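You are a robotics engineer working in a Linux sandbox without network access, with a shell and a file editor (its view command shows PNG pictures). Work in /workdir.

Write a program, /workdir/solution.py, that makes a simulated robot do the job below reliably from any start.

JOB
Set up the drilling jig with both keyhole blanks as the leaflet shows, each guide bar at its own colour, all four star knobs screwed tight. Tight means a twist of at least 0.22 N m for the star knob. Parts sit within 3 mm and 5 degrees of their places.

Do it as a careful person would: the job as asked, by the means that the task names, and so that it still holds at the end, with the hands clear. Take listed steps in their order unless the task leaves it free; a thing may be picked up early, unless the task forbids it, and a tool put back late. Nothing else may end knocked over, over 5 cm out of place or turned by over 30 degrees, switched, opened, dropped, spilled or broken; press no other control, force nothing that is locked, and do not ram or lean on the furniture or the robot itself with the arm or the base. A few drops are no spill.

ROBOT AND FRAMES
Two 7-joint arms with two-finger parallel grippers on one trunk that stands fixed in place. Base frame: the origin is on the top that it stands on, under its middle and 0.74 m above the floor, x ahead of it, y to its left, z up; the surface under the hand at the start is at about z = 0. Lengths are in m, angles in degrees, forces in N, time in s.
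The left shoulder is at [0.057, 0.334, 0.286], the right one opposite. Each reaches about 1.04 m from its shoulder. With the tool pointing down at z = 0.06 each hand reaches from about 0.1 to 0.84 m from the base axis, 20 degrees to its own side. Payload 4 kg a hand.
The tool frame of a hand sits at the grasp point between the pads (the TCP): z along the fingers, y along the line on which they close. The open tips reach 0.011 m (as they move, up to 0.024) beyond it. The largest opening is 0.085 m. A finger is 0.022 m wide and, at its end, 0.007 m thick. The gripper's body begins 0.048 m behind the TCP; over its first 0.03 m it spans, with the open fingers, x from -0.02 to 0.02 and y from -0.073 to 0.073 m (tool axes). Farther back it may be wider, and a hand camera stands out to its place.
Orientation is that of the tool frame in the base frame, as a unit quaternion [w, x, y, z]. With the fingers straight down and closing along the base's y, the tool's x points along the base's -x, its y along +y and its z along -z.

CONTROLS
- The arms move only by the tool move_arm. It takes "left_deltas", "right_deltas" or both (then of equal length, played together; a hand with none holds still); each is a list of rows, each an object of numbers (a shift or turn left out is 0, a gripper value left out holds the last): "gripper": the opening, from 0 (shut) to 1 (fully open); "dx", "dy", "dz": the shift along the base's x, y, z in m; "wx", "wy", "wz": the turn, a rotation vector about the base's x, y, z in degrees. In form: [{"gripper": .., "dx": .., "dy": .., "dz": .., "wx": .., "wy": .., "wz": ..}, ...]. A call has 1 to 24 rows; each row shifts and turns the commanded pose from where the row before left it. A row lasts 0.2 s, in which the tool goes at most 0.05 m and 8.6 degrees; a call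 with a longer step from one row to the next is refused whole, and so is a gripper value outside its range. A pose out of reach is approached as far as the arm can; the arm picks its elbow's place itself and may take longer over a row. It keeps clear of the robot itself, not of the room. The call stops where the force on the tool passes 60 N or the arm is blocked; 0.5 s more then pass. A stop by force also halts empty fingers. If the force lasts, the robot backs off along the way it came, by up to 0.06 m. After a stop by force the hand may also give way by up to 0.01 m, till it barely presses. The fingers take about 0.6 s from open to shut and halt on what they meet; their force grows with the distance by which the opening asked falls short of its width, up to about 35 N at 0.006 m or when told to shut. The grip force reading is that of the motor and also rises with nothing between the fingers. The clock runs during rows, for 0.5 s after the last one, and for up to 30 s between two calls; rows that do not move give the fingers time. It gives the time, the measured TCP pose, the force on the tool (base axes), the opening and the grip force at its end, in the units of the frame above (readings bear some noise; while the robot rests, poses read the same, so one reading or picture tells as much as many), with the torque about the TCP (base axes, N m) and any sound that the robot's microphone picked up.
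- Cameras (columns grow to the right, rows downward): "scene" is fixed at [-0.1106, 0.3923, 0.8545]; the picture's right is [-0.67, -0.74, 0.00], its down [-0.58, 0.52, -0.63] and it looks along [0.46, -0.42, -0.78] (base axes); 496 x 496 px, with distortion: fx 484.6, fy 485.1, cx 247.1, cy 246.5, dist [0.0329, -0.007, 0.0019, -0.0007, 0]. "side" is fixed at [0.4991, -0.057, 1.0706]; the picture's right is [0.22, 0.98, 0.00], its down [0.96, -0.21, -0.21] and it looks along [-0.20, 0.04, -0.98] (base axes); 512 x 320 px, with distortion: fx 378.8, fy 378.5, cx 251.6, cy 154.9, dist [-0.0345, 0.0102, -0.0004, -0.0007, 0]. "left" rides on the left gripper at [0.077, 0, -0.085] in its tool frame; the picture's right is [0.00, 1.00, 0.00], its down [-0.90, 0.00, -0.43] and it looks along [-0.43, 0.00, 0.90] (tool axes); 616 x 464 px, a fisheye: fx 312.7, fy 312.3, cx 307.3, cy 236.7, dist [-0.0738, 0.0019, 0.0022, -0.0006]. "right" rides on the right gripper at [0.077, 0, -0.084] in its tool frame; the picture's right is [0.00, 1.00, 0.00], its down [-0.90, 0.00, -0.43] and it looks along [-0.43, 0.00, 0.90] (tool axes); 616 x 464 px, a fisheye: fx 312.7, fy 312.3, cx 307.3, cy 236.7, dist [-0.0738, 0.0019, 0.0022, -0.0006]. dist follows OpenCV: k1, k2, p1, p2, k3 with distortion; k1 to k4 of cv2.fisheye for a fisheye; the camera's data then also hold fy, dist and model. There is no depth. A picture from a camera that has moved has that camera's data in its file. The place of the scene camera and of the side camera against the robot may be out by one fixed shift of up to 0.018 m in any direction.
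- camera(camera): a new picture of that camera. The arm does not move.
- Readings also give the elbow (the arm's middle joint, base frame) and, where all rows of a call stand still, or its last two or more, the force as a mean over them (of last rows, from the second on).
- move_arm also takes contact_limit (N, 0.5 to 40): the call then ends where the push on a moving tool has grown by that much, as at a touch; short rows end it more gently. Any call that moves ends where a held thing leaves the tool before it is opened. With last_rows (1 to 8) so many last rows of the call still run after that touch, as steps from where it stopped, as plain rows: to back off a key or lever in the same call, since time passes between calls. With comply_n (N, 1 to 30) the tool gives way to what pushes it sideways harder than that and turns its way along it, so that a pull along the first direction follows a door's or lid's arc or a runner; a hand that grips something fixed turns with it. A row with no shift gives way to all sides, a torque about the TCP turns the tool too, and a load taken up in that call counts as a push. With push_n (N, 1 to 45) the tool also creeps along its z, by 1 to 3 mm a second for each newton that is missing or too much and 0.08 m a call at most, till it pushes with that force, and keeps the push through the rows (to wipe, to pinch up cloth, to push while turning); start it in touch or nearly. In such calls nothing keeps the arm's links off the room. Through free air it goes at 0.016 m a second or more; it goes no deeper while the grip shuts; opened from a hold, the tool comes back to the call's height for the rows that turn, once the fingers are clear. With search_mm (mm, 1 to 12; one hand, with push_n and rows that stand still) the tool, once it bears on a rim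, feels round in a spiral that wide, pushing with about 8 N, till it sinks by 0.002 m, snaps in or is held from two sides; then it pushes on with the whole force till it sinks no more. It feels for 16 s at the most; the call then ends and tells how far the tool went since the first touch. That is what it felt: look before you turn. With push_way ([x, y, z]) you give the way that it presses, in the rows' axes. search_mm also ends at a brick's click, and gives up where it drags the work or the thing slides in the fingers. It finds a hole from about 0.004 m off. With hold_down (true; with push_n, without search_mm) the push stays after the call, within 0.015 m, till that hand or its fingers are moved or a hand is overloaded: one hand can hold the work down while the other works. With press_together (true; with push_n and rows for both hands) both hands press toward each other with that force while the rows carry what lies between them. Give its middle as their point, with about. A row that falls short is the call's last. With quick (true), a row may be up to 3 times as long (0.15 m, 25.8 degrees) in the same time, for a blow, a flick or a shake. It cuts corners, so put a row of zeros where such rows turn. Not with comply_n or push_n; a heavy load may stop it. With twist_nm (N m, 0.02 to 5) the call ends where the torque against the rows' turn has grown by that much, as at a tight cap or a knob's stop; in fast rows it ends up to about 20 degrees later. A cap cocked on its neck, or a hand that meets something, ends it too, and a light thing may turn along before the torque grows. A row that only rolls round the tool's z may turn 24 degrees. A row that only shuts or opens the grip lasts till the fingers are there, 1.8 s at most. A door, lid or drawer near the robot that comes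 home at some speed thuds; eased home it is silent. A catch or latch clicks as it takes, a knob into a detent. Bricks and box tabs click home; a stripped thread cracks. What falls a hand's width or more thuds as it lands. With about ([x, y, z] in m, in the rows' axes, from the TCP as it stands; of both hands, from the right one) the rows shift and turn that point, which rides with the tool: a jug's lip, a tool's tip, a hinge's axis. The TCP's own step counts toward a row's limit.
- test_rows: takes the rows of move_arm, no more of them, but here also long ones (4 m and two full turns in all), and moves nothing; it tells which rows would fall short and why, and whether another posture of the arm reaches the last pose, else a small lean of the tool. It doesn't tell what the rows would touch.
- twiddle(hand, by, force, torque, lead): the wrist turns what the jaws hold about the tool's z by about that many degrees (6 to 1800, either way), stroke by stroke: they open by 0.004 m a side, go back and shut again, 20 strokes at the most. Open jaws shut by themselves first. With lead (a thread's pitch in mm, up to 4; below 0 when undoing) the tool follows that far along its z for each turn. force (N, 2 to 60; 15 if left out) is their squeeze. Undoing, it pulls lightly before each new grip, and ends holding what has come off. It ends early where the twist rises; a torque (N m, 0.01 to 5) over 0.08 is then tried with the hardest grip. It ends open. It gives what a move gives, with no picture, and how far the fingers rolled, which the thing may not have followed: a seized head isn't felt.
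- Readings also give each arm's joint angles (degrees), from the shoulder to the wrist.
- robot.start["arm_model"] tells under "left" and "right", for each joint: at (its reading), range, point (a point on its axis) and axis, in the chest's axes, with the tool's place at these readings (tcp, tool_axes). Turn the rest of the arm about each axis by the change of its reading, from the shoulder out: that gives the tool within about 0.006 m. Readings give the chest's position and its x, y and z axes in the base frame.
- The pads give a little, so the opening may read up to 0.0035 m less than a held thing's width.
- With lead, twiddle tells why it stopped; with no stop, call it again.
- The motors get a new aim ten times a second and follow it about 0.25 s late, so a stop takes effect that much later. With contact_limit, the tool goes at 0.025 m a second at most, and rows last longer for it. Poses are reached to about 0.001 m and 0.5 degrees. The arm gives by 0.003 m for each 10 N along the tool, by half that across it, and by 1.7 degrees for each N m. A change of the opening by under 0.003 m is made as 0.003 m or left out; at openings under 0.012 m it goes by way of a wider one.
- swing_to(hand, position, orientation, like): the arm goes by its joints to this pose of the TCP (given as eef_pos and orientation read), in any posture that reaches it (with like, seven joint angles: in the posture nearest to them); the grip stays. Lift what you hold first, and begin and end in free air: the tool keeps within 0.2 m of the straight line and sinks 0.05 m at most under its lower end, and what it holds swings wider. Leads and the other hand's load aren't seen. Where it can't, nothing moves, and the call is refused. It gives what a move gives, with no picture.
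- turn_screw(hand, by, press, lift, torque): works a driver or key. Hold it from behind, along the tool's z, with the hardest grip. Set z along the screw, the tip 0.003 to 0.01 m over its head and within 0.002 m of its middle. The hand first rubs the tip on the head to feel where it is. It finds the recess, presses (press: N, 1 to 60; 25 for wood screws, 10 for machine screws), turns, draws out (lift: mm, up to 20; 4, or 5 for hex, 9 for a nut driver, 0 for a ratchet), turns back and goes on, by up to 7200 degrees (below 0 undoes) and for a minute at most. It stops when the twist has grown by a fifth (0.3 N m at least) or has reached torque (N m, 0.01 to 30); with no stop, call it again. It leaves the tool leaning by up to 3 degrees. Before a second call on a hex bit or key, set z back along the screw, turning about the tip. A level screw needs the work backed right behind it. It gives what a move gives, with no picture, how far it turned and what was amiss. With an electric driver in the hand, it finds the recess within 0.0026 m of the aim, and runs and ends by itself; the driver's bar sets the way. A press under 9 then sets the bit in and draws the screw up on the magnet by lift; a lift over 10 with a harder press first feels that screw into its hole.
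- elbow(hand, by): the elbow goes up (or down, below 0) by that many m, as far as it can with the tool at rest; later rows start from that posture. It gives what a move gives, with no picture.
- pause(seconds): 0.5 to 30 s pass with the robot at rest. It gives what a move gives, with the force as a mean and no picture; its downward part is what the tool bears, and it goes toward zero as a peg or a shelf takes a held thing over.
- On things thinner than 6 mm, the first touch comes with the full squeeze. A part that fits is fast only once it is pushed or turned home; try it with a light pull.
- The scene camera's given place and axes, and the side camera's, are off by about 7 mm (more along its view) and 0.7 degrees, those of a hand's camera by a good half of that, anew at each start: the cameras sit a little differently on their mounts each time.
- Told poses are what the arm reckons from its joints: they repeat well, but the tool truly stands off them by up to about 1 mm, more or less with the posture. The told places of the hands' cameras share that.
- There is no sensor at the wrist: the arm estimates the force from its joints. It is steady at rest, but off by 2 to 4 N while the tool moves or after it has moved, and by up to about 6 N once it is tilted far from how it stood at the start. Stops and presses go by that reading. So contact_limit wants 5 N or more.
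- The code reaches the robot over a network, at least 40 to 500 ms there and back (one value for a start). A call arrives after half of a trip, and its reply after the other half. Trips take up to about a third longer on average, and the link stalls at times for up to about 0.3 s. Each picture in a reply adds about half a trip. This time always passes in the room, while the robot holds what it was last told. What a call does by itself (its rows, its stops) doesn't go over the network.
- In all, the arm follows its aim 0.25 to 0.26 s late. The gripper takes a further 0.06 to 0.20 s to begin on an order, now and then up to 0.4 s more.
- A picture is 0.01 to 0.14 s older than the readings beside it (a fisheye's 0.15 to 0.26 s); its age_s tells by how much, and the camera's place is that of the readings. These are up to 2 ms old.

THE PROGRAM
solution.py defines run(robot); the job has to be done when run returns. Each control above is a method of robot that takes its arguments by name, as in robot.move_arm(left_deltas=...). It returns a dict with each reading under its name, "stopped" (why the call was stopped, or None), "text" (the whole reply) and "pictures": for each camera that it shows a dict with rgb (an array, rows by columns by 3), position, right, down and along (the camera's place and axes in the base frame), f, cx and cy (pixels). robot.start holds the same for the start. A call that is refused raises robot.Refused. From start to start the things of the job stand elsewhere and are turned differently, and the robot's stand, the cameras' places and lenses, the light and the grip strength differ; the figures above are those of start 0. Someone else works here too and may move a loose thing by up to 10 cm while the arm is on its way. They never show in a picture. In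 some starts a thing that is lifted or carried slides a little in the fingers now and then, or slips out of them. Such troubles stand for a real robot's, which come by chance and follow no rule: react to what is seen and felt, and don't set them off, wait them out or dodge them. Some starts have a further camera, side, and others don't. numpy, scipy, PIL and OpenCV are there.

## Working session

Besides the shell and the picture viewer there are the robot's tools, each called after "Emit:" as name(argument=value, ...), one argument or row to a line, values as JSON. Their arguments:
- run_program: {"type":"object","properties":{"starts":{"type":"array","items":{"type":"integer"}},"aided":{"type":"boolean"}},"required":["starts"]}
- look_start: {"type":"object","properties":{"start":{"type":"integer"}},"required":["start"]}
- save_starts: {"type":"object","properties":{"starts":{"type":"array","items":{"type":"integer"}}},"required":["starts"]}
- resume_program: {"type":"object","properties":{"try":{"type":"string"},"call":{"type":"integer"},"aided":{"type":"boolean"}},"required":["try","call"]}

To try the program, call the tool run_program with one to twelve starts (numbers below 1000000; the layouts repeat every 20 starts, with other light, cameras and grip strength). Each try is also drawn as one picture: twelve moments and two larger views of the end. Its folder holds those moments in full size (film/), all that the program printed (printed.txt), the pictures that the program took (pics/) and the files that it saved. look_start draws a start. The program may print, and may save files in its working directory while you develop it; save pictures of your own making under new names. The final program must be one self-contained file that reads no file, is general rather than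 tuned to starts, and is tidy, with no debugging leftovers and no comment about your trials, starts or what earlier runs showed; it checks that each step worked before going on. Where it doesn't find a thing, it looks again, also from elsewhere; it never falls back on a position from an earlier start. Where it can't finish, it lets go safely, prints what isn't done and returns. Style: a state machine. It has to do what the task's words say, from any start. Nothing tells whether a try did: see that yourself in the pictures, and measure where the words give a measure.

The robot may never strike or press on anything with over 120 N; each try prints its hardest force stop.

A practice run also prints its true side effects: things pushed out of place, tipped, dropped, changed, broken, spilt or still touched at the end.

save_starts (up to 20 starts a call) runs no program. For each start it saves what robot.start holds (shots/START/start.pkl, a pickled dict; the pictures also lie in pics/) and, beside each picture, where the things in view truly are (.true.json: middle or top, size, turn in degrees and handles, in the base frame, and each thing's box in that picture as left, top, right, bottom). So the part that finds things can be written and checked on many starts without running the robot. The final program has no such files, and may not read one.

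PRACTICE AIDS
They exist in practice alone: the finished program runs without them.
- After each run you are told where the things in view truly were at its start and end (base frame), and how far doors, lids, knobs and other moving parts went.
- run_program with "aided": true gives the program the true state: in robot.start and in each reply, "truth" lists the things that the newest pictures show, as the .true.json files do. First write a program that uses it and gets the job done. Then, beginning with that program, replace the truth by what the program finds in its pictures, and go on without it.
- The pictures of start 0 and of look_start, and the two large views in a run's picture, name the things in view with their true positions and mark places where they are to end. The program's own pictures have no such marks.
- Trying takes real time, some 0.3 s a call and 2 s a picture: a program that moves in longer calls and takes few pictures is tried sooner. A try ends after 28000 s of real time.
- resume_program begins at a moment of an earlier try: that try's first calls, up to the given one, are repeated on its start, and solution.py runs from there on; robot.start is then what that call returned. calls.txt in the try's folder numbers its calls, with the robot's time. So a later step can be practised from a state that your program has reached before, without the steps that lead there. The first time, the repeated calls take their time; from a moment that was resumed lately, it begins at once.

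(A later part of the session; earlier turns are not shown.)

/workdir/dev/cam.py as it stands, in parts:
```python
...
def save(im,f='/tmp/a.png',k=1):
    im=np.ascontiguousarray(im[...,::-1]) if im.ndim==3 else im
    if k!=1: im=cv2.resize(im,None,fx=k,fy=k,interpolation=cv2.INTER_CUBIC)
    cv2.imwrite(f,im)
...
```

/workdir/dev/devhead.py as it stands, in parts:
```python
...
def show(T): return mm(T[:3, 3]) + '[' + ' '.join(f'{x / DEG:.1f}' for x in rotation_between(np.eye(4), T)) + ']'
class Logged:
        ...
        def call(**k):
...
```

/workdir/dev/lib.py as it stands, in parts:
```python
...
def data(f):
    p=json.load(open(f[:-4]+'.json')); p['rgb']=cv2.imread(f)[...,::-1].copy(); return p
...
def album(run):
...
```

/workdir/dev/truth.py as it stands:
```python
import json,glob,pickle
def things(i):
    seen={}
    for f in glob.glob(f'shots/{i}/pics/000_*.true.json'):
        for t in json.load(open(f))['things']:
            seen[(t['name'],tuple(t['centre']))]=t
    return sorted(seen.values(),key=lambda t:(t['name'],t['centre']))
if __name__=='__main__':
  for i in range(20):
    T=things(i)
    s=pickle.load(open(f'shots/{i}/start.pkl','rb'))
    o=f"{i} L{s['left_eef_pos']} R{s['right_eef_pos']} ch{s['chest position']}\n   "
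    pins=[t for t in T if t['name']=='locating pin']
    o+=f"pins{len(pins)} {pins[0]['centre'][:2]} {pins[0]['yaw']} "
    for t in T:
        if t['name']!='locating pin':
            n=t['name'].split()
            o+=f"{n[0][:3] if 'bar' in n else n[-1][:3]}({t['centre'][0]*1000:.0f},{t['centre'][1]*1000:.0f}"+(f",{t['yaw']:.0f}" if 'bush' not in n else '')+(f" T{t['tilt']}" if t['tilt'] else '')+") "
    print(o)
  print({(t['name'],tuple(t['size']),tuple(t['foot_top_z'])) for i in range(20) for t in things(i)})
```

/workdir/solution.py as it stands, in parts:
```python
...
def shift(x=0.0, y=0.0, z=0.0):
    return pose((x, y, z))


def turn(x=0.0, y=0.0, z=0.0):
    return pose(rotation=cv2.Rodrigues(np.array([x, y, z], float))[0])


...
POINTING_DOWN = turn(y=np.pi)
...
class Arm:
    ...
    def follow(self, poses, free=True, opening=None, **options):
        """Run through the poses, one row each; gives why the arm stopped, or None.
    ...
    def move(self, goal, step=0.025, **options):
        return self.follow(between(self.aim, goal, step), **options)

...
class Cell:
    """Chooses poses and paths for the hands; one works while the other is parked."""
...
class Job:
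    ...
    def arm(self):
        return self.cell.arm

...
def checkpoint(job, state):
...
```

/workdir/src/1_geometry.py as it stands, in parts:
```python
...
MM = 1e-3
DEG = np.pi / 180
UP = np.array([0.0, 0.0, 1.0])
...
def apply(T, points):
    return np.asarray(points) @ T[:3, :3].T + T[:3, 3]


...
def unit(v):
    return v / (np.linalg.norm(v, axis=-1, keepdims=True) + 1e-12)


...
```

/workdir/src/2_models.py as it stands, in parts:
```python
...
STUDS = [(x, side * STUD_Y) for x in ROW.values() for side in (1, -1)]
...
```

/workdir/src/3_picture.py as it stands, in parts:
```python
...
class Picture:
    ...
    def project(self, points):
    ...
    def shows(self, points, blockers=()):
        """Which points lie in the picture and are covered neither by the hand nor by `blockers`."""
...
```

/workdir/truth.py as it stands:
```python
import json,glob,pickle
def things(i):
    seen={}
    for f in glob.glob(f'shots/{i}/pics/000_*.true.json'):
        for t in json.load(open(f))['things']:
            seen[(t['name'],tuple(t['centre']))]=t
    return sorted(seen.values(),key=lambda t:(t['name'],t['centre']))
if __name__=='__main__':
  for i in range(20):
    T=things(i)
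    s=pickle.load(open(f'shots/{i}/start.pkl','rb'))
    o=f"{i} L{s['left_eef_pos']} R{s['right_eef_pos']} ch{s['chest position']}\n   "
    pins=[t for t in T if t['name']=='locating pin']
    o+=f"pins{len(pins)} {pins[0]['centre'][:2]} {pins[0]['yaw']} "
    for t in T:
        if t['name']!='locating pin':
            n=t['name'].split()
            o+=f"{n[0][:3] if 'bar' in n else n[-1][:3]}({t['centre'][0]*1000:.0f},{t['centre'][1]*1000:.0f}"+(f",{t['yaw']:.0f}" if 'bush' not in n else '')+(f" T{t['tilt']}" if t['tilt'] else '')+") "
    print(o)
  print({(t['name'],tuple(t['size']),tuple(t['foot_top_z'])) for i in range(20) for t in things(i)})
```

```bash
cd /workdir && tail -25 runs/011_start0/log.txt | cut -c1-420; tail -30 runs/011_start0/printed.txt; ls runs/011_start0 runs/011_start0/film; python3 truth.py
```

```text
211 camera right
212 t=342.1 move_arm {'right_deltas': '1rows dx=0.0 dy=0.0 dz=8.9 wx=0.0 wy=0.0 wz=0.0 g=None'} -> [243.1 -55.2 116.0] F [-0.9, -0.1, -0.9] M [0.12, -0.05, 0.03] open 0.013 q [54.6, 20.5, -1.9, 123.7, 1.2, 36.0, 17.6] 
213 t=349.5 swing_to {'hand': 'right', 'position': [0.257, -0.276, 0.131], 'orientation': [-0.1, 0.296, 0.949, 0.031], 'like': [4.089, 11.135, 0.0, 136.379, -11.123, 42.438, 150.11]} -> [256.7 -275.5 130.7] F [-0.8, 0.4, -0.4] M [0.11, -0.13, 0.07] open 0.013 q [1.5, 11.3, -2.9, 136.2, -10.1, 42.4, 148.6] 
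214 t=350.9 move_arm {'right_deltas': '1rows dx=-0.1 dy=-0.1 dz=0.1 wx=0.3 wy=-0.1 wz=0.3 g=1.0'} -> [256.8 -275.3 130.7] F [-0.4, 0.2, -0.4] M [0.22, -0.14, 0.1] open 0.0853 q [1.1, 11.2, -3.1, 136.4, -10.4, 42.1, 149.7] 
216 camera right
217 t=358.4 swing_to {'hand': 'right', 'position': [0.271, -0.492, 0.205], 'orientation': [-0.041, 0.681, 0.73, 0.039], 'like': [-44.45, 5.671, -1.55, 122.132, -5.2, 57.047, 139.85]} -> [270.8 -491.7 205.0] F [-0.5, -0.7, 0.0] M [0.22, -0.08, -0.06] open 0.0853 q [-40.1, 5.6, 3.2, 122.1, -5.7, 57.2, 140.5] 
218 t=361.2 swing_to {'hand': 'right', 'position': [0.06, -0.63, 0.3], 'orientation': [0.0, 0.94, 0.342, -0.0], 'like': [-90.0, 0.142, 0.0, 107.863, 0.0, 71.995, 130.0]} -> [59.4 -629.5 300.3] F [0.0, 0.7, 0.8] M [0.07, -0.08, 0.13] open 0.0853 q [-70.7, -0.7, 19.5, 108.6, 0.3, 71.9, 130.2] 
219 t=362.0 move_arm {'right_deltas': '1rows dx=0.7 dy=-0.5 dz=-0.3 wx=0.1 wy=-0.1 wz=-0.1 g=None'} -> [60.9 -630.9 299.9] F [0.2, -0.3, 0.5] M [0.15, -0.1, 0.11] open 0.0853 q [-70.5, -0.3, 19.4, 108.3, 0.4, 72.0, 129.9] 
220 t=365.5 swing_to {'hand': 'left', 'position': [0.406, 0.566, 0.274], 'orientation': [-0.026, 0.522, 0.852, 0.016], 'like': [-23.517, 16.619, 11.067, 93.343, 0.334, 69.908, -82.992]} -> [406.7 565.1 274.0] F [-0.3, 0.4, -0.6] M [-0.02, -0.05, -0.14] open 0.0853 q [-22.9, 16.6, 11.5, 93.3, 0.4, 70.0, -83.2] 
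221 t=368.7 swing_to {'hand': 'left', 'position': [0.551, 0.139, 0.208], 'orientation': [-0.024, 0.993, 0.119, 0.015], 'like': [26.266, 33.739, 5.533, 78.385, 0.169, 67.816, -35.385]} -> [550.9 138.4 208.5] F [1.0, -0.7, 0.5] M [0.27, 0.08, 0.07] open 0.0853 q [26.2, 33.9, 5.1, 78.1, 0.6, 68.1, -36.1] 
222 t=372.0 swing_to {'hand': 'left', 'position': [0.208, -0.265, 0.113], 'orientation': [-0.0, 0.718, -0.696, -0.0], 'like': [76.049, 50.858, 0.0, 63.428, 0.003, 65.724, 12.223]} -> [207.5 -264.8 111.9] F [-0.4, 0.2, -1.0] M [0.25, -0.15, 0.01] open 0.0853 q [75.3, 50.8, -1.4, 63.7, 1.1, 65.4, 11.6] 
223 t=373.6 move_arm {'left_deltas': '2rows dx=0.4 dy=-0.1 dz=-36.9 wx=0.2 wy=0.0 wz=-0.1 g=0.4352941176470588'} -> [208.3 -264.8 75.8] F [1.1, -0.2, 0.9] M [0.19, 0.04, 0.12] open 0.0367 q [75.3, 53.5, -1.4, 65.2, 1.4, 61.5, 11.3] 
225 camera left
226 t=375.7 move_arm {'left_deltas': '1rows dx=1.8 dy=0.9 dz=-15.7 wx=-0.2 wy=0.1 wz=-0.1 g=None'} -> [210.4 -264.3 59.9] F [0.8, -0.4, -1.8] M [0.11, 0.02, 0.0] open 0.0367 q [75.0, 54.6, -1.5, 66.0, 1.6, 59.4, 11.8] 
227 t=377.8 move_arm {'left_deltas': '7rows dx=-0.2 dy=0.2 dz=-34.9 wx=-0.0 wy=0.0 wz=0.2 g=None', 'contact_limit': 7} -> [210.4 -263.4 24.9] F [0.1, -0.4, 2.2] M [0.13, -0.16, -0.1] open 0.0367 q [74.8, 57.3, -1.7, 67.4, 1.6, 55.3, 11.7] 
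228 t=378.9 move_arm {'left_deltas': '1rows dx=0.0 dy=0.0 dz=0.0 wx=0.0 wy=0.0 wz=0.0 g=0.0'} -> [210.5 -264.2 25.2] F [1.8, 2.4, -0.7] M [-0.35, 0.18, -0.09] open 0.0299 q [74.8, 57.3, -1.7, 67.3, 1.6, 55.3, 11.7] 
229 t=380.3 move_arm {'left_deltas': '4rows dx=0.0 dy=0.0 dz=30.0 wx=0.0 wy=0.0 wz=0.0 g=None'} -> [209.5 -263.7 55.4] F [-0.2, 0.0, -1.7] M [0.02, -0.23, -0.07] open 0.0299 q [74.8, 54.8, -1.9, 66.6, 1.7, 58.5, 11.5] 
230 t=381.6 move_arm {'left_deltas': '3rows dx=0.0 dy=0.0 dz=59.9 wx=0.0 wy=0.0 wz=0.0 g=None'} -> [210.1 -263.7 115.1] F [2.5, -1.9, -2.0] M [0.38, 0.22, -0.14] open 0.0299 q [74.5, 50.6, -2.3, 63.5, 1.8, 65.8, 11.5] 
231 t=383.9 swing_to {'hand': 'left', 'position': [0.362, -0.03, 0.115], 'orientation': [0.0, 0.709, -0.705, 0.0], 'like': [50.006, 34.024, 0.0, 97.926, -0.068, 47.989, 39.701]} -> [362.0 -29.4 115.1] F [0.6, 0.7, -1.3] M [-0.11, -0.09, -0.09] open 0.0299 q [48.6, 34.0, -1.6, 98.0, 0.9, 47.8, 39.0] 
232 t=384.8 move_arm {'left_deltas': '1rows dx=-0.2 dy=-0.6 dz=-7.1 wx=0.2 wy=-0.1 wz=-0.3 g=None'} -> [361.4 -30.7 107.3] F [0.8, 0.6, 1.0] M [-0.03, 0.0, 0.08] open 0.0299 q [49.2, 34.8, -1.4, 98.3, 1.4, 46.8, 38.6] 
234 camera left
235 t=387.0 move_arm {'left_deltas': '1rows dx=1.0 dy=-0.5 dz=-9.7 wx=-0.7 wy=0.3 wz=-0.0 g=None'} -> [363.0 -30.4 98.1] F [-0.6, 1.0, -1.5] M [-0.04, -0.15, -0.06] open 0.0299 q [48.1, 35.7, -2.0, 98.8, 0.8, 45.3, 39.6] 
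236 t=388.6 move_arm {'left_deltas': '20rows dx=-0.3 dy=-0.3 dz=-57.2 wx=-0.0 wy=-0.1 wz=0.0 g=None', 'contact_limit': 8} -> [363.3 -31.0 92.6] F [-0.1, -0.7, -0.4] M [0.23, -0.08, 0.09] open 0.0299 q [48.3, 36.4, -1.9, 98.7, 1.1, 44.9, 39.2] 
237 t=393.1 move_arm {'left_deltas': '2rows dx=0.0 dy=0.0 dz=0.0 wx=0.0 wy=0.0 wz=0.0 g=None', 'push_n': 15, 'search_mm': 4, 'push_way': [0, 0, -1]} -> [359.9 -31.4 76.5] F [0.5, -0.4, -0.1] M [0.11, -0.16, 0.09] open 0.0299 q [49.2, 37.6, -1.6, 100.3, 1.9, 41.6, 38.1] 
238 t=394.4 move_arm {'left_deltas': '13rows dx=0.0 dy=0.0 dz=-36.8 wx=0.0 wy=0.0 wz=0.0 g=None', 'contact_limit': 12} -> [359.9 -31.6 76.5] F [1.2, 0.9, 1.4] M [-0.09, 0.0, 0.03] open 0.0299 q [49.2, 37.7, -1.7, 100.3, 2.0, 41.6, 38.0] 
   star knob at [444.7 185.7] 0.79 top 0.76 side 0.79
   star knob at [417.7 108.7] 0.59 top 0.73 side 0.68
   plan right cost 0.0 grip [0.0 0.0 52.1][-0.0 -0.0 -120.0]
   again [0.4 -0.7 0.0][0.0 -0.0 0.2] 0.95 22
   gripped 7.9 off [-0.5 -0.1 0.8][0.1 0.3 0.1] then [0.1 0.1 -0.3][0.0 0.0 0.0]
   plate [0.1 0.1 0.0][-0.0 -0.1 0.1] at seat [0.1 0.0 -0.0] 0.95 262; held [0.0 0.0 -0.0][0.0 0.0 -0.0] [0.0 0.0 0.0] 0.00 6
   down 0.1 -0.2 -0.0] [0.2 0.2 0.1] F [-0.5 -1.2  0.4] True
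   check [0.3 1.5 -0.0][-0.0 0.0 -0.0] 0.75 12
== 5 locating pin call 187
   pin block [478.7 74.6 -0.4][-0.0 -0.0 0.2] 0.97 edge 1.00 86
   star knob at [444.6 185.6] 0.80 top 0.78 side 0.79
   star knob at [417.6 109.6] 0.57 top 0.72 side 0.68
   plan right cost 0.0 grip [0.0 0.0 52.1][-0.0 -0.0 -120.0]
   again [0.7 -0.8 0.0][0.0 -0.0 -0.0] 0.94 18
   gripped 7.9 off [0.4 0.3 0.6][0.1 -0.1 0.0] then [0.0 0.1 -0.3][0.1 0.1 -0.0]
   plate [-0.3 0.2 -0.1][0.0 -0.1 0.0] at seat [-0.3 0.1 -0.1] 0.87 222; held [0.0 -0.0 -0.0][-0.0 -0.0 -0.0] [0.0 0.0 0.0] 0.00 7
   down 0.1 -0.0 -0.2] [-0.2 -0.6 0.5] F [-0.9  0.3  1.5] True
   check [-0.1 1.2 -0.0][-0.0 -0.0 -0.0] 0.83 12
== 6 backing strip call 211
   backing strip [268.4 -264.6 0.0][-0.0 -0.0 1.7] 0.84 edge 1.00 109
   backing strip [207.2 -242.9 -0.1][0.0 -0.0 1.7] 0.84 edge 0.99 156
   plan left cost 4.5 grip [-0.0 -22.0 25.1][0.0 -0.0 90.0]
   again [2.2 0.9 0.1][0.1 0.0 0.1] 0.99 149
   gripped 29.9 off [-0.5 -0.3 0.1][-0.1 0.1 0.0] then [0.8 -0.1 -0.3][0.0 0.0 0.0]
   plate [1.1 -0.4 1.1][-0.0 -0.0 -0.0] at seat [1.1 -0.4 1.1] 0.85 172; held [-0.7 -0.4 0.7][0.1 -0.5 -0.2] [0.3 0.9 -0.5] 0.66 83
   down ][0.3 0.1 0.1] [0.8 0.1 48.9] F [-0.1 -0.7 -0.4] True
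   searched [-2.6 -0.3 32.8] F [ 0.5 -0.4 -0.1]
   down [-2.6 -0.5 32.8] F [1.2 0.9 1.4] True
SEAT: the backing strip doesn't go home
left 14 cpu 42
runs/011_start0:
cal.pkl
calls.txt
ck00.pkl
ck01.pkl
ck02.pkl
ck03.pkl
ck04.pkl
ck05.pkl
ck06.pkl
film
film.png
log.txt
pics
printed.txt
solution.py

runs/011_start0/film:
00_0s.png
01_20s.png
02_54s.png
03_79s.png
04_105s.png
05_129s.png
06_160s.png
07_189s.png
08_240s.png
09_282s.png
10_351s.png
11_394s.png
0 L[0.4617, 0.2865, 0.2831] R[0.3692, -0.0724, 0.3263] ch[0.0001, -0.0, 0.2859]
   pins6 [0.462, 0.039] -90.0 str(209,-243,91) str(270,-265,-89) blu(342,-250,-90) bus(304,-213) bus(414,299) bus(437,-312) bus(561,-274) bla(300,183,-90) bla(300,307,90) red(390,-255,-90) 
1 L[0.4252, 0.3391, 0.2715] R[0.3748, -0.0251, 0.2759] ch[-0.0001, -0.0001, 0.2858]
   pins6 [0.412, 0.089] -90.0 str(167,-192,-87) str(226,-225,-87) blu(290,-184,-83) bus(132,-3) bus(374,81) bus(380,131) bus(416,321) bla(250,233,-90) bla(250,357,90) red(346,-213,-89) 
2 L[0.5194, 0.5045, 0.2867] R[0.3748, -0.0347, 0.3258] ch[0.0001, 0.0001, 0.2857]
   pins6 [0.462, 0.139] -90.0 str(75,-170,132) str(242,-192,78) blu(326,-197,-78) bus(171,-40) bus(261,-55) bus(371,-36) bus(435,333) bla(300,283,-90) bla(300,407,90) red(399,-158,-84) 
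3 L[0.4588, 0.5018, 0.2745] R[0.3763, -0.0114, 0.3259] ch[0.0001, 0.0, 0.2858]
   pins6 [0.462, 0.139] -90.0 str(149,-174,-101) str(230,-176,-96) blu(337,-148,-92) bus(439,-134) bus(439,111 T90) bus(440,-55) bus(504,-150) bla(300,283,-90) bla(300,407,90) red(397,-163,-92) 
4 L[0.3863, 0.2486, 0.3588] R[0.447, -0.1065, 0.2664] ch[0.0, -0.0001, 0.2858]
   pins6 [0.412, 0.039] -90.0 str(20,-233,177) str(160,-280,-96) blu(282,-233,-91) bus(124,-143) bus(427,166) bus(451,4) bus(459,211) bla(250,183,-90) bla(250,307,90) red(373,-369,-68) 
5 L[0.4865, 0.5233, 0.3141] R[0.3758, 0.0128, 0.3192] ch[-0.0001, -0.0, 0.2859]
   pins6 [0.462, 0.139] -90.0 str(157,-179,-25) str(282,-150,-90) blu(340,-170,-95) bus(138,-4) bus(424,191) bus(440,-192) bus(440,349) bla(300,283,-90) bla(300,407,90) red(396,-161,-91) 
6 L[0.5363, 0.491, 0.2733] R[0.376, -0.0115, 0.3148] ch[-0.0001, -0.0002, 0.2857]
   pins6 [0.354, 0.054] -135.0 str(-52,198,-164) str(-14,98,-137) blu(52,-94,-137) bus(181,-165) bus(351,18) bus(387,161) bus(496,119) bla(342,271,-135) bla(429,358,45) red(110,-115,-142) 
7 L[0.4303, 0.1625, 0.2685] R[0.4681, -0.2756, 0.3409] ch[-0.0002, -0.0, 0.2861]
   pins6 [0.462, -0.061] -90.0 str(71,-231,-179) str(238,-384,-72) blu(333,-345,-91) bus(177,-89) bus(379,-462) bus(409,54) bus(514,-252 T90) bla(300,83,-90) bla(300,207,90) red(391,-331,-90) 
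8 L[0.4025, 0.4805, 0.3127] R[0.3756, 0.0206, 0.3609] ch[-0.0, -0.0001, 0.2858]
   pins6 [0.462, 0.439] -90.0 str(86,162,66) str(272,162,-87) blu(337,135,-93) bus(159,320) bus(179,275) bus(423,372) bus(572,61) bla(300,583,-90) bla(300,707,90) red(386,163,-93) 
9 L[0.4087, 0.2117, 0.3493] R[0.359, -0.1119, 0.3549] ch[-0.0, 0.0, 0.2858]
   pins6 [0.462, 0.039] -90.0 str(112,-199,-167) str(260,-268,-100) blu(335,-337,93) bus(181,14) bus(200,-30) bus(428,-382) bus(432,-68) bla(300,183,-90) bla(300,307,90) red(385,-274,-90) 
10 L[0.4722, 0.4806, 0.3558] R[0.3752, 0.0144, 0.33] ch[0.0, 0.0001, 0.2857]
   pins6 [0.462, 0.139] -90.0 str(66,-148,-128) str(243,-173,-65) blu(342,-150,-90) bus(189,160) bus(333,-28) bus(409,-321) bus(427,194) bla(300,283,-90) bla(300,407,90) red(398,-186,-80) 
11 L[0.3832, 0.2539, 0.359] R[0.3639, -0.0933, 0.3615] ch[-0.0, -0.0, 0.2859]
   pins6 [0.462, 0.039] -90.0 str(175,-310,-86) str(275,-283,-86) blu(340,-290,-82) bus(167,-178) bus(419,236) bus(425,-34) bus(558,-227) bla(300,183,-90) bla(300,307,90) red(407,-253,-89) 
12 L[0.3405, 0.1582, 0.3682] R[0.445, -0.1144, 0.2695] ch[0.0001, -0.0001, 0.2857]
   pins6 [0.412, -0.011] -90.0 str(97,-96,97) str(415,-331,-80) blu(293,-300,-87) bus(191,-267) bus(375,127) bus(376,23) bus(383,-22) bla(250,133,-90) bla(250,257,90) red(339,-301,-91) 
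13 L[0.3985, 0.3695, 0.3237] R[0.3752, -0.0253, 0.3319] ch[-0.0, -0.0, 0.2859]
   pins6 [0.462, 0.139] -90.0 str(170,-174,-138) str(287,-135,-91) blu(335,-142,-92) bus(171,134) bus(431,134) bus(456,81) bus(488,329) bla(300,283,-90) bla(300,407,90) red(382,-150,-90) 
14 L[0.4628, 0.5732, 0.2715] R[0.3752, 0.0245, 0.3128] ch[0.0001, 0.0, 0.2857]
   pins6 [0.462, 0.139] -90.0 str(141,-192,34) str(269,-172,-93) blu(342,-150,-90) bus(137,56) bus(276,229 T90) bus(342,-29) bus(424,268) bla(300,283,-90) bla(300,407,90) red(399,-157,-83) 
15 L[0.4549, 0.297, 0.3662] R[0.4414, -0.1287, 0.2714] ch[0.0, -0.0001, 0.2857]
   pins6 [0.462, 0.039] -90.0 str(179,-268,82) str(272,-239,-97) blu(337,-268,-96) bus(165,86) bus(416,-177) bus(465,-349) bus(493,-2) bla(300,183,-90) bla(300,307,90) red(394,-308,91) 
16 L[0.4079, 0.3587, 0.271] R[0.3758, 0.0138, 0.2864] ch[-0.0001, -0.0001, 0.2856]
   pins6 [0.412, 0.089] -90.0 str(112,-175,140) str(232,-200,-90) blu(281,-223,-86) bus(368,173) bus(378,119) bus(428,-82) bus(441,40) bla(250,233,-90) bla(250,357,90) red(343,-198,-83) 
17 L[0.3865, 0.2493, 0.2986] R[0.3637, -0.0944, 0.3577] ch[0.0001, -0.0001, 0.2858]
   pins6 [0.462, 0.039] -90.0 str(67,-167,52) str(220,-250,-90) blu(315,-279,-107) bus(178,-156) bus(368,110) bus(465,-16) bus(497,-273) bla(300,183,-90) bla(300,307,90) red(418,-290,-68) 
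18 L[0.4477, 0.1056, 0.2865] R[0.4107, -0.2064, 0.352] ch[-0.0002, 0.0001, 0.2857]
   pins6 [0.462, -0.061] -90.0 str(166,-204,97) str(207,-408,157) blu(342,-374,-88) bus(424,-172) bus(455,-260) bus(518,-281) bus(606,-371) bla(300,83,-90) bla(300,207,90) red(404,-365,-81) 
19 L[0.448, 0.3072, 0.2876] R[0.3629, -0.0987, 0.3663] ch[-0.0, -0.0, 0.2857]
   pins6 [0.462, 0.039] -90.0 str(62,-168,-47) str(184,-169,-88) blu(339,-281,-89) bus(182,3) bus(258,-233) bus(474,174) bus(515,-205) bla(300,183,-90) bla(300,307,90) red(390,-284,-86) 
{('blue guide bar', (0.19, 0.024, 0.029), (0.0, 0.029)), ('keyhole blank', (0.106, 0.16, 0.01), (0.018, 0.028)), ('drill bush', (0.016, 0.016, 0.021), (-0.002, 0.018)), ('locating pin', (0.008, 0.008, 0.046), (0.005, 0.051)), ('drill bush', (0.016, 0.016, 0.021), (0.0, 0.021)), ('backing strip', (0.19, 0.03, 0.01), (0.0, 0.01)), ('drill bush', (0.016, 0.016, 0.021), (-0.004, 0.019)), ('red guide bar', (0.19, 0.024, 0.029), (0.0, 0.029))}
```

View /workdir/start0/pics/000_scene.png

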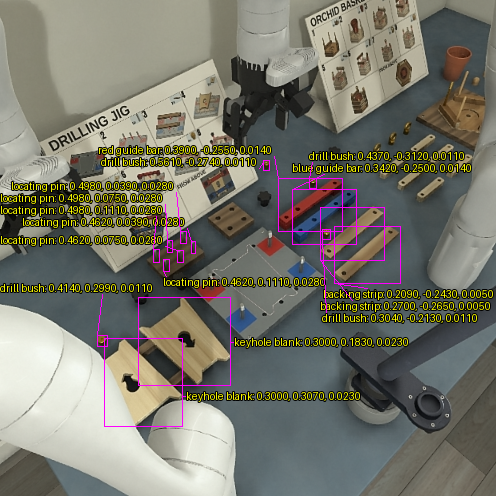

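```bash
cd /workdir && ls runs/011_start0/pics | tail -8; python3 - <<'E'
import sys; sys.path.insert(0,'dev')
from lib import *
fs=sorted(glob.glob('runs/011_start0/pics/*.png'))[-2:]
ims=[cv2.imread(f)[...,::-1] for f in fs]
e=cv2.imread('runs/011_start0/film/11_394s.png')[...,::-1]
print(e.shape)
out=np.hstack([cv2.resize(i,None,fx=1.4,fy=1.4) for i in ims])
cv2.imwrite('/tmp/a.png',out[...,::-1])
E
cat dev/cam.py | tail -20
```

```text
245_right.json
245_right.png
251_right.json
251_right.png
261_left.json
261_left.png
270_left.json
270_left.png
(400, 640, 3)
    im=np.ascontiguousarray(im[...,::-1]) if im.ndim==3 else im
    if k!=1: im=cv2.resize(im,None,fx=k,fy=k,interpolation=cv2.INTER_CUBIC)
    cv2.imwrite(f,im)
def grid(ims,n):
    h=max(i.shape[0] for i in ims);w=max(i.shape[1] for i in ims)
    ims=[np.pad(i,((0,h-i.shape[0]+2),(0,w-i.shape[1]+2),(0,0))) for i in ims]
    while len(ims)%n: ims.append(np.zeros_like(ims[0]))
    return np.vstack([np.hstack(ims[i:i+n]) for i in range(0,len(ims),n)])
def view(c,P,half,n=400):
    """perspective crop looking at P, up = world up / +x"""
    P=np.array(P,float); a=P-c.c; a/=np.linalg.norm(a); up=np.array([0,0,1.]) if a[2]>-0.97 else np.array([1.,0,0])
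    r=np.cross(a,up); r/=np.linalg.norm(r); d=np.cross(a,r); res=2*half/n
    return c.plane(P-r*half-d*half,r*res,d*res,n,n)
def ogrid(c,cx,cy,z,hx,hy,res,step=0.01,gamma=1):
    im=c.ortho(cx,cy,z,hx,hy,res); im=(255*(im/255.)**gamma).astype(np.uint8); o=im.copy()
    for k in range(-int(hx/step),int(hx/step)+1):
        v=int(round((hx-k*step)/res)); cv2.line(o,(0,v),(o.shape[1],v),(0,255,0),1); cv2.putText(im,f'{k*step*1e3:.0f}',(0,v),0,0.35,(255,255,0),1)
    for k in range(-int(hy/step),int(hy/step)+1):
        u=int(round((hy-k*step)/res)); cv2.line(o,(u,0),(u,o.shape[0]),(0,255,0),1); cv2.putText(im,f'{k*step*1e3:.0f}',(u,10),0,0.35,(255,255,0),1)
    return cv2.addWeighted(im,0.8,o,0.2,0)
```

View /tmp/a.png

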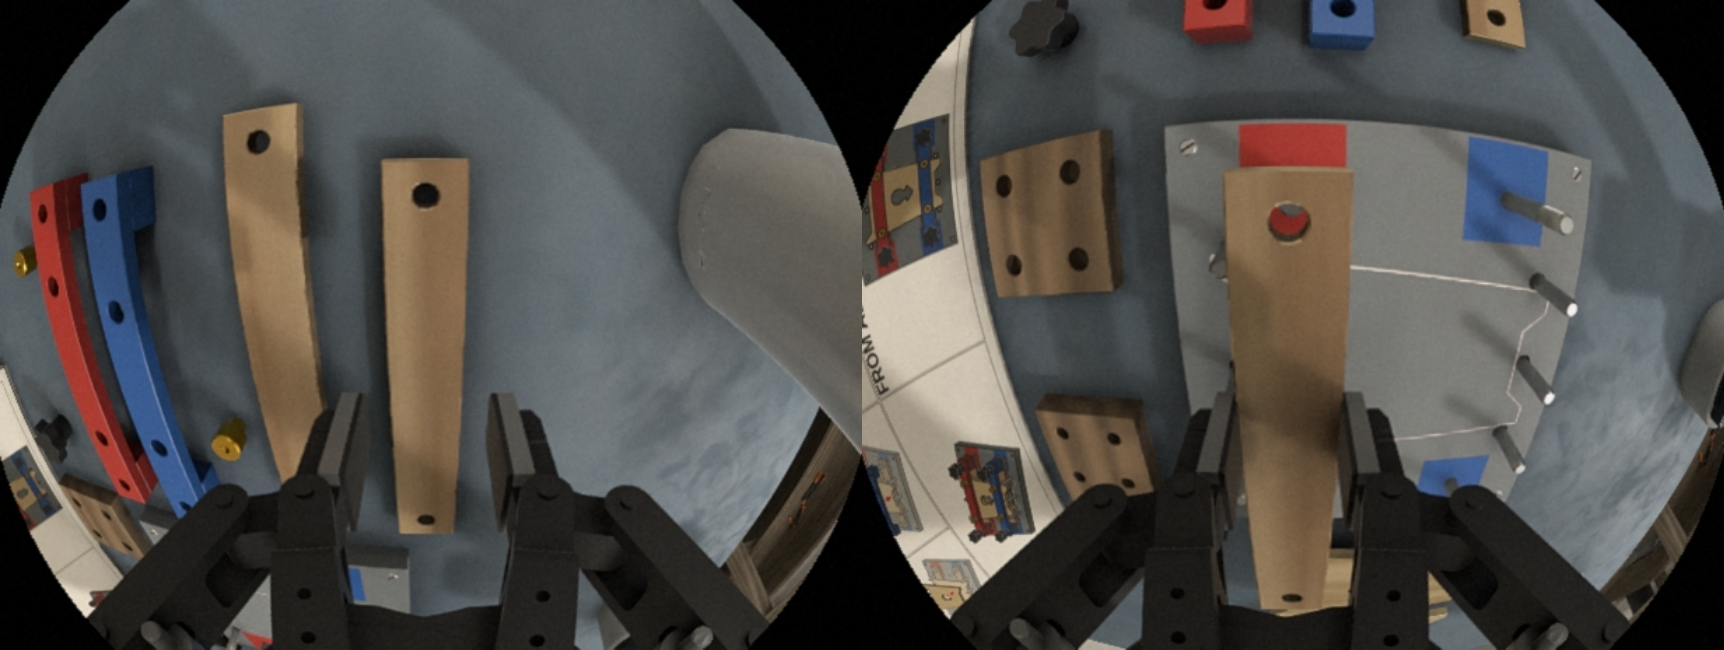

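View /workdir/runs/011_start0/film.png

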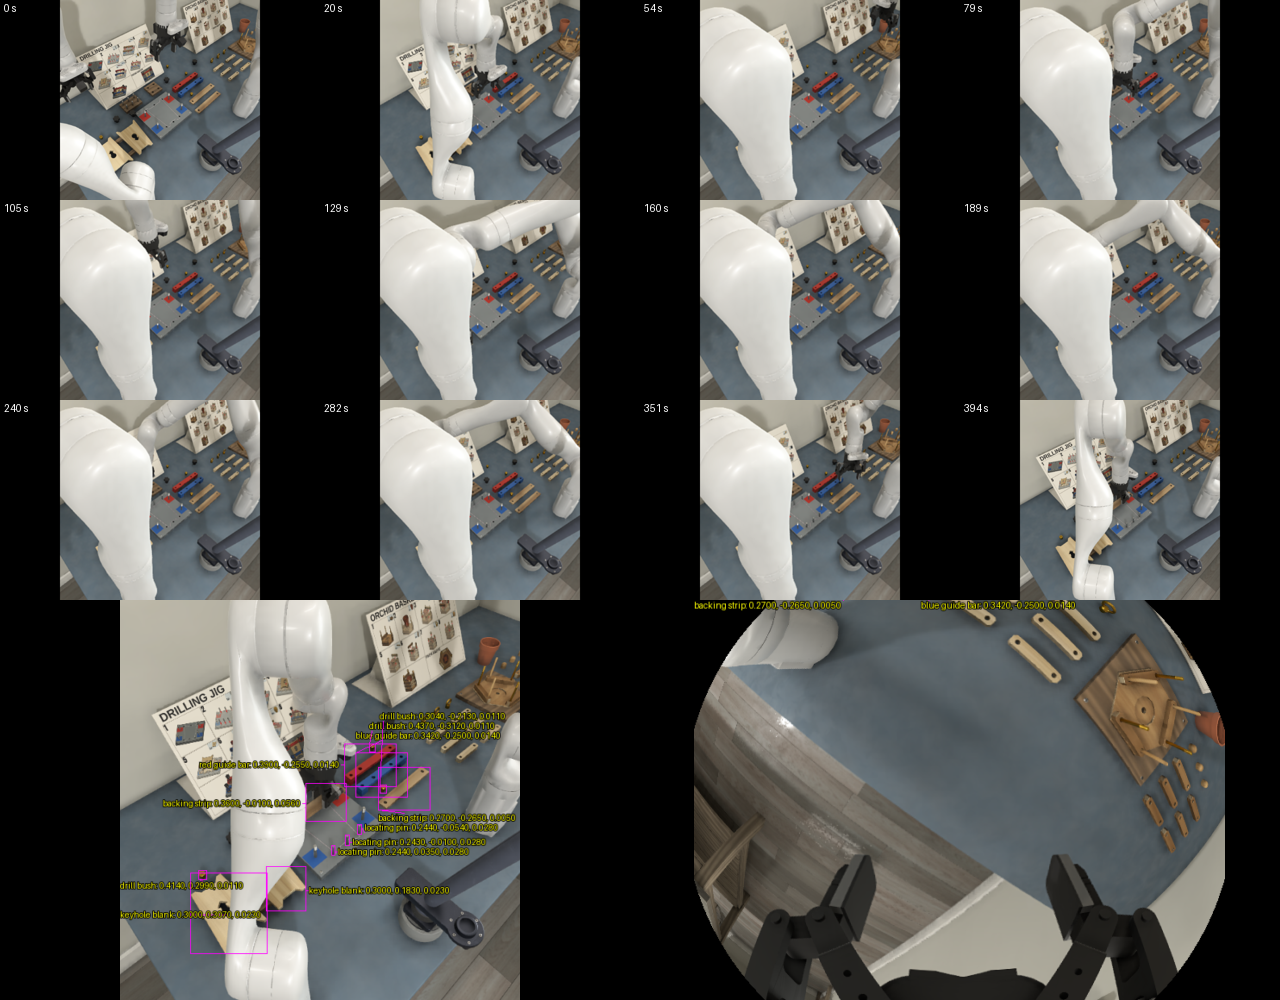

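```bash
cd /workdir && python3 - <<'E'
import sys; sys.path.insert(0,'dev')
from lib import *
plate,al=album('011_start0')
out=[]
c=[]
for p in al:
    for x,y in STUDS:
        P=apply(plate,[x*MM,y*MM,0.043])
        d=np.linalg.norm(P-p.eye); ang=np.degrees(np.arccos((p.eye-P)[2]/d))
        if p.shows(P[None]).all() and ang>30: c.append((d/np.sin(ang*DEG),p,P))
c.sort(key=lambda t:t[0])
for _,p,P in c[:12]:
    a=unit(P-p.eye); r=unit(np.cross(a,UP))
    u=np.linspace(-0.015,0.015,180); v=np.linspace(0.033,-0.033,396)
    pts=P+u[None,:,None]*r+v[:,None,None]*UP
    im=cv2.remap(data(p.file)['rgb'],*[p.project(pts)[...,i].astype(np.float32) for i in (0,1)],cv2.INTER_CUBIC)
    im=np.clip(im.astype(float)*1.6,0,255).astype(np.uint8)
    for z in (18,51,68):
        row=int((0.033-(z*MM-0.043))/0.066*396); cv2.line(im,(0,row),(30,row),(0,255,0),1)
    out.append(im)
save(tile(out,6))
E
```

```text
(no output)
```

View /tmp/a.png

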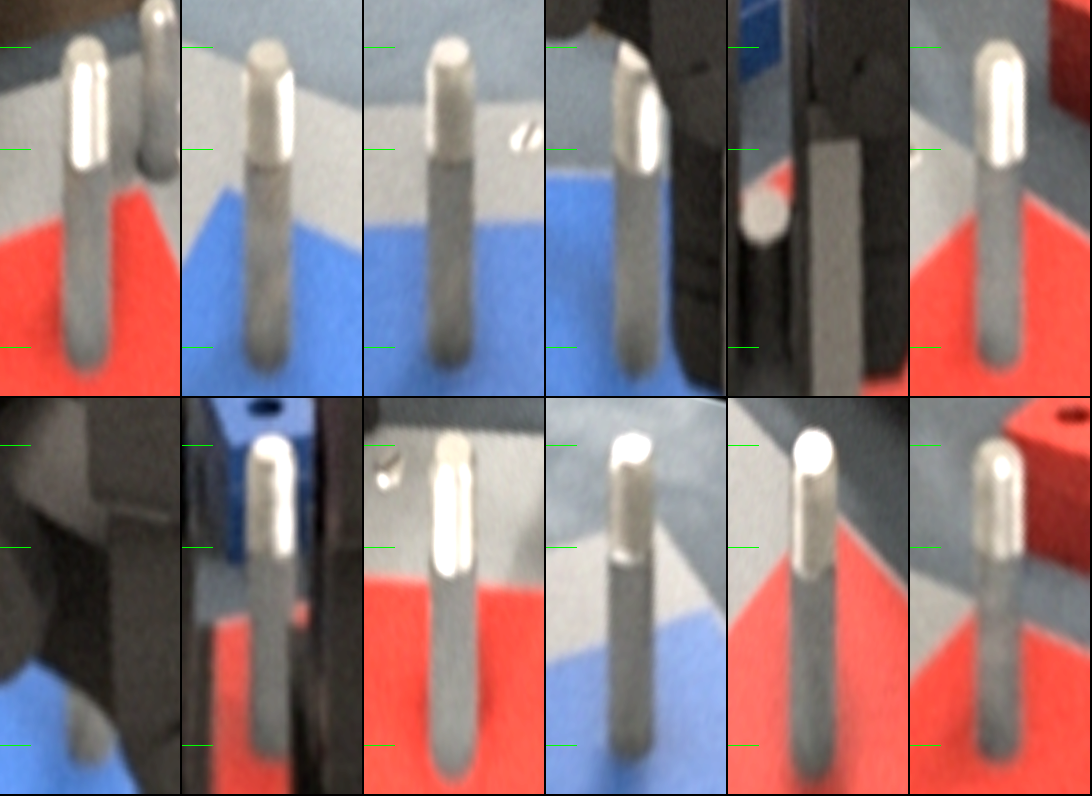

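```bash
cd /workdir && cat > exp.py <<'E'
import sys,glob
src=''.join(open(f).read() for f in sorted(glob.glob('src/*.py')))
out=src+open('dev/devhead.py').read()+'\ndef checkpoint(*a): pass\n'+open(sys.argv[1]).read()
compile(out,'solution.py','exec'); open('solution.py','w').write(out)
E
cat > dev/e1.py <<'E'
def run(robot):
    robot = Logged(robot); cell = Cell(robot); arm = cell.arms[0]
    def rep(s):
        r = arm.call('pause', seconds=0.6)
        print(s, show(arm.T @ POINTING_DOWN), r['left_wrist_force'], r['left_ft_torque'])
    rep('start')
    T0 = shift(z=6*MM) @ arm.T
    arm.move(T0, free=False); rep('up')
    for ax in ('x', 'y'):
        for d in (-2, -1, 0, 1, 2, 3, 4, 1):
            arm.move(shift(**{ax: d*MM}) @ T0, free=False); rep(f'{ax} {d}')
    for d in (-2, -1, 0, 1, 2, 0):
        arm.move(shift(x=MM) @ T0 @ turn(z=d*DEG), free=False); rep(f'yaw {d}')
    arm.move(shift(z=-5*MM) @ T0, free=False); rep('back')
    arm.follow([arm.aim] * 2, push_n=15, search_mm=3, push_way=[0, 0, -1]); rep('searched'); print(arm.readings['text'])
    arm.move(shift(z=-40*MM) @ arm.aim, 3*MM, contact_limit=12); rep('down')
E
python3 exp.py dev/e1.py
```

```text
(no output)
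```

Emit:
resume_program(
  try="011_start0",
  call=238,
)

```text
start 0: the program ran to its end; ended at 457 s after 53 calls; force stops 0; side effects: jig strip is still touched; picture: runs/012_start0/film.png
truly, at the start (base frame, m): locating pin middle [0.462, 0.111, 0.028], turned -90.0 degrees; locating pin middle [0.462, 0.075, 0.028], turned -90.0 degrees; locating pin middle [0.462, 0.039, 0.028], turned -90.0 degrees; locating pin middle [0.498, 0.111, 0.028], turned -90.0 degrees; locating pin middle [0.498, 0.075, 0.028], turned -90.0 degrees; locating pin middle [0.498, 0.039, 0.028], turned -90.0 degrees; backing strip middle [0.209, -0.243, 0.005], turned 91.0 degrees; keyhole blank middle [0.3, 0.183, 0.023], turned -90.0 degrees; blue guide bar middle [0.342, -0.25, 0.014], turned -90.0 degrees; drill bush middle [0.414, 0.299, 0.011], turned -158.0 degrees; drill bush middle [0.437, -0.312, 0.011], turned 65.0 degrees; backing strip middle [0.27, -0.265, 0.005], turned -89.0 degrees; keyhole blank middle [0.3, 0.307, 0.023], turned 90.0 degrees; red guide bar middle [0.39, -0.255, 0.014], turned -90.0 degrees; drill bush middle [0.304, -0.213, 0.011], turned -100.0 degrees; drill bush middle [0.561, -0.274, 0.011], turned 125.0 degrees
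truly, at the end (base frame, m): locating pin middle [0.386, -0.067, 0.028], turned -106.0 degrees; locating pin middle [0.385, -0.01, 0.028], turned -90.0 degrees; locating pin middle [0.386, 0.047, 0.028], turned -45.0 degrees; locating pin middle [0.244, -0.054, 0.028], turned -75.0 degrees; locating pin middle [0.243, -0.01, 0.028], turned -75.0 degrees; locating pin middle [0.244, 0.035, 0.028], turned -60.0 degrees; backing strip middle [0.361, -0.011, 0.023], turned 91.0 degrees; keyhole blank middle [0.3, 0.183, 0.023], turned -90.0 degrees; blue guide bar middle [0.342, -0.25, 0.014], turned -90.0 degrees; drill bush middle [0.414, 0.299, 0.011], turned -158.0 degrees; drill bush middle [0.437, -0.312, 0.011], turned 65.0 degrees; backing strip middle [0.27, -0.265, 0.005], turned -89.0 degrees; keyhole blank middle [0.3, 0.307, 0.023], turned 90.0 degrees; red guide bar middle [0.39, -0.255, 0.014], turned -90.0 degrees; drill bush middle [0.304, -0.213, 0.011], turned -100.0 degrees; drill bush middle [0.561, -0.274, 0.011], turned 125.0 degrees
5 -31.7 82.0][-0.5 -0.3 90.0] [0.1, -0.7, -2.8] [0.18, -0.08, -0.03]
x 2 [361.4 -31.6 82.0][-0.5 -0.3 90.0] [0.1, -0.8, -2.8] [0.16, -0.08, -0.04]
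x 3 [362.0 -31.8 81.9][-0.4 -0.1 90.0] [-0.8, -3.0, -1.0] [0.45, 0.24, -0.04]
x 4 [362.0 -31.8 81.9][-0.4 -0.0 90.0] [-1.7, -2.7, -0.6] [0.44, 0.26, -0.06]
x 1 [360.7 -32.2 82.0][-0.5 -0.3 90.0] [1.2, 1.4, -2.0] [-0.08, 0.07, 0.01]
y -2 [360.5 -32.2 81.8][-0.4 -0.3 90.2] [0.6, 5.6, -1.6] [-0.12, -0.07, -0.01]
y -1 [360.2 -32.3 81.5][-0.5 -0.3 90.0] [2.0, 3.6, -2.7] [-0.02, 0.01, -0.05]
y 0 [360.5 -31.6 82.2][-0.5 -0.3 90.0] [-0.5, 1.6, -1.5] [-0.13, -0.23, -0.12]
y 1 [359.9 -31.1 82.4][-0.5 -0.3 90.0] [0.1, 0.0, -0.8] [0.14, -0.25, -0.04]
y 2 [359.9 -30.5 82.3][-0.6 -0.1 90.0] [1.2, -4.1, -1.5] [0.36, -0.12, -0.04]
y 3 [359.9 -30.5 82.3][-0.6 -0.1 90.0] [1.2, -5.1, -1.6] [0.38, -0.14, -0.03]
y 4 [359.9 -30.4 82.6][-0.9 -0.1 90.0] [1.2, -6.9, -1.4] [0.29, -0.13, -0.05]
y 1 [359.9 -30.5 82.2][-0.5 -0.3 90.0] [0.2, -2.3, -0.3] [0.44, -0.19, -0.06]
yaw -2 [361.2 -31.3 82.0][-0.4 -0.3 91.0] [-0.3, 3.9, -1.4] [-0.08, 0.01, -0.66]
yaw -1 [361.3 -31.5 81.9][-0.5 -0.1 91.0] [1.6, 1.5, -2.3] [-0.12, 0.17, -0.23]
yaw 0 [361.2 -31.6 81.8][-0.5 -0.1 90.2] [-0.1, 0.1, -1.0] [0.06, -0.05, -0.07]
yaw 1 [360.8 -31.7 81.7][-0.4 -0.1 89.5] [-1.0, -1.2, -1.1] [0.19, 0.08, 0.19]
yaw 2 [360.8 -31.7 81.7][-0.4 0.1 88.9] [0.3, -1.0, 0.2] [0.18, 0.08, 0.68]
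yaw 0 [360.9 -31.7 82.3][-0.4 0.3 89.8] [1.3, -0.1, -1.0] [0.0, 0.07, -0.15]
back [360.2 -31.4 77.2][-0.4 0.1 89.8] [0.9, 1.0, -1.3] [0.11, -0.18, -0.15]
searched [361.2 -31.9 42.0][-1.4 1.1 90.8] [1.4, 0.8, -0.3] [0.04, 0.07, 0.05]
clock: 454.5
left_eef_pos: [0.3612, -0.0319, 0.042]
left_orientation: [0.009, 0.712, -0.702, 0.011]
left_wrist_force: [1.4, 0.8, -0.3]
left_mean force: [1.15, 1.22, 0.32]
left_ft_torque: [0.04, 0.07, 0.05]
left_opening: 0.0299
left_grip_force: 34.6
left_joint angles: [47.5, 41.1, -3.0, 102.3, 1.9, 35.3, 38.0]
left_elbow: [0.25, 0.1301, 0.603]
right_eef_pos: [0.0606, -0.6307, 0.3]
right_orientation: [0.0, 0.939, 0.343, -0.002]
right_wrist_force: [0.0, -0.5, 0.6]
right_mean force: [0.06, -0.46, 0.58]
right_ft_torque: [0.18, -0.11, 0.09]
right_opening: 0.0853
right_grip_force: 0.0
right_joint angles: [-70.5, -0.3, 19.4, 108.3, 0.4, 72.0, 129.9]
right_elbow: [0.0552, -0.3321, 0.7068]
chest position: [0.0001, -0.0, 0.2859]
chest axes: [[1.0, 0.0, 0.0], [0.0, 1.0, 0.0], [0.0, 0.0, 1.0]]
down [361.2 -32.0 41.9][-1.5 1.1 90.8] [1.7, 0.8, -0.5] [0.11, 0.14, 0.06]
```

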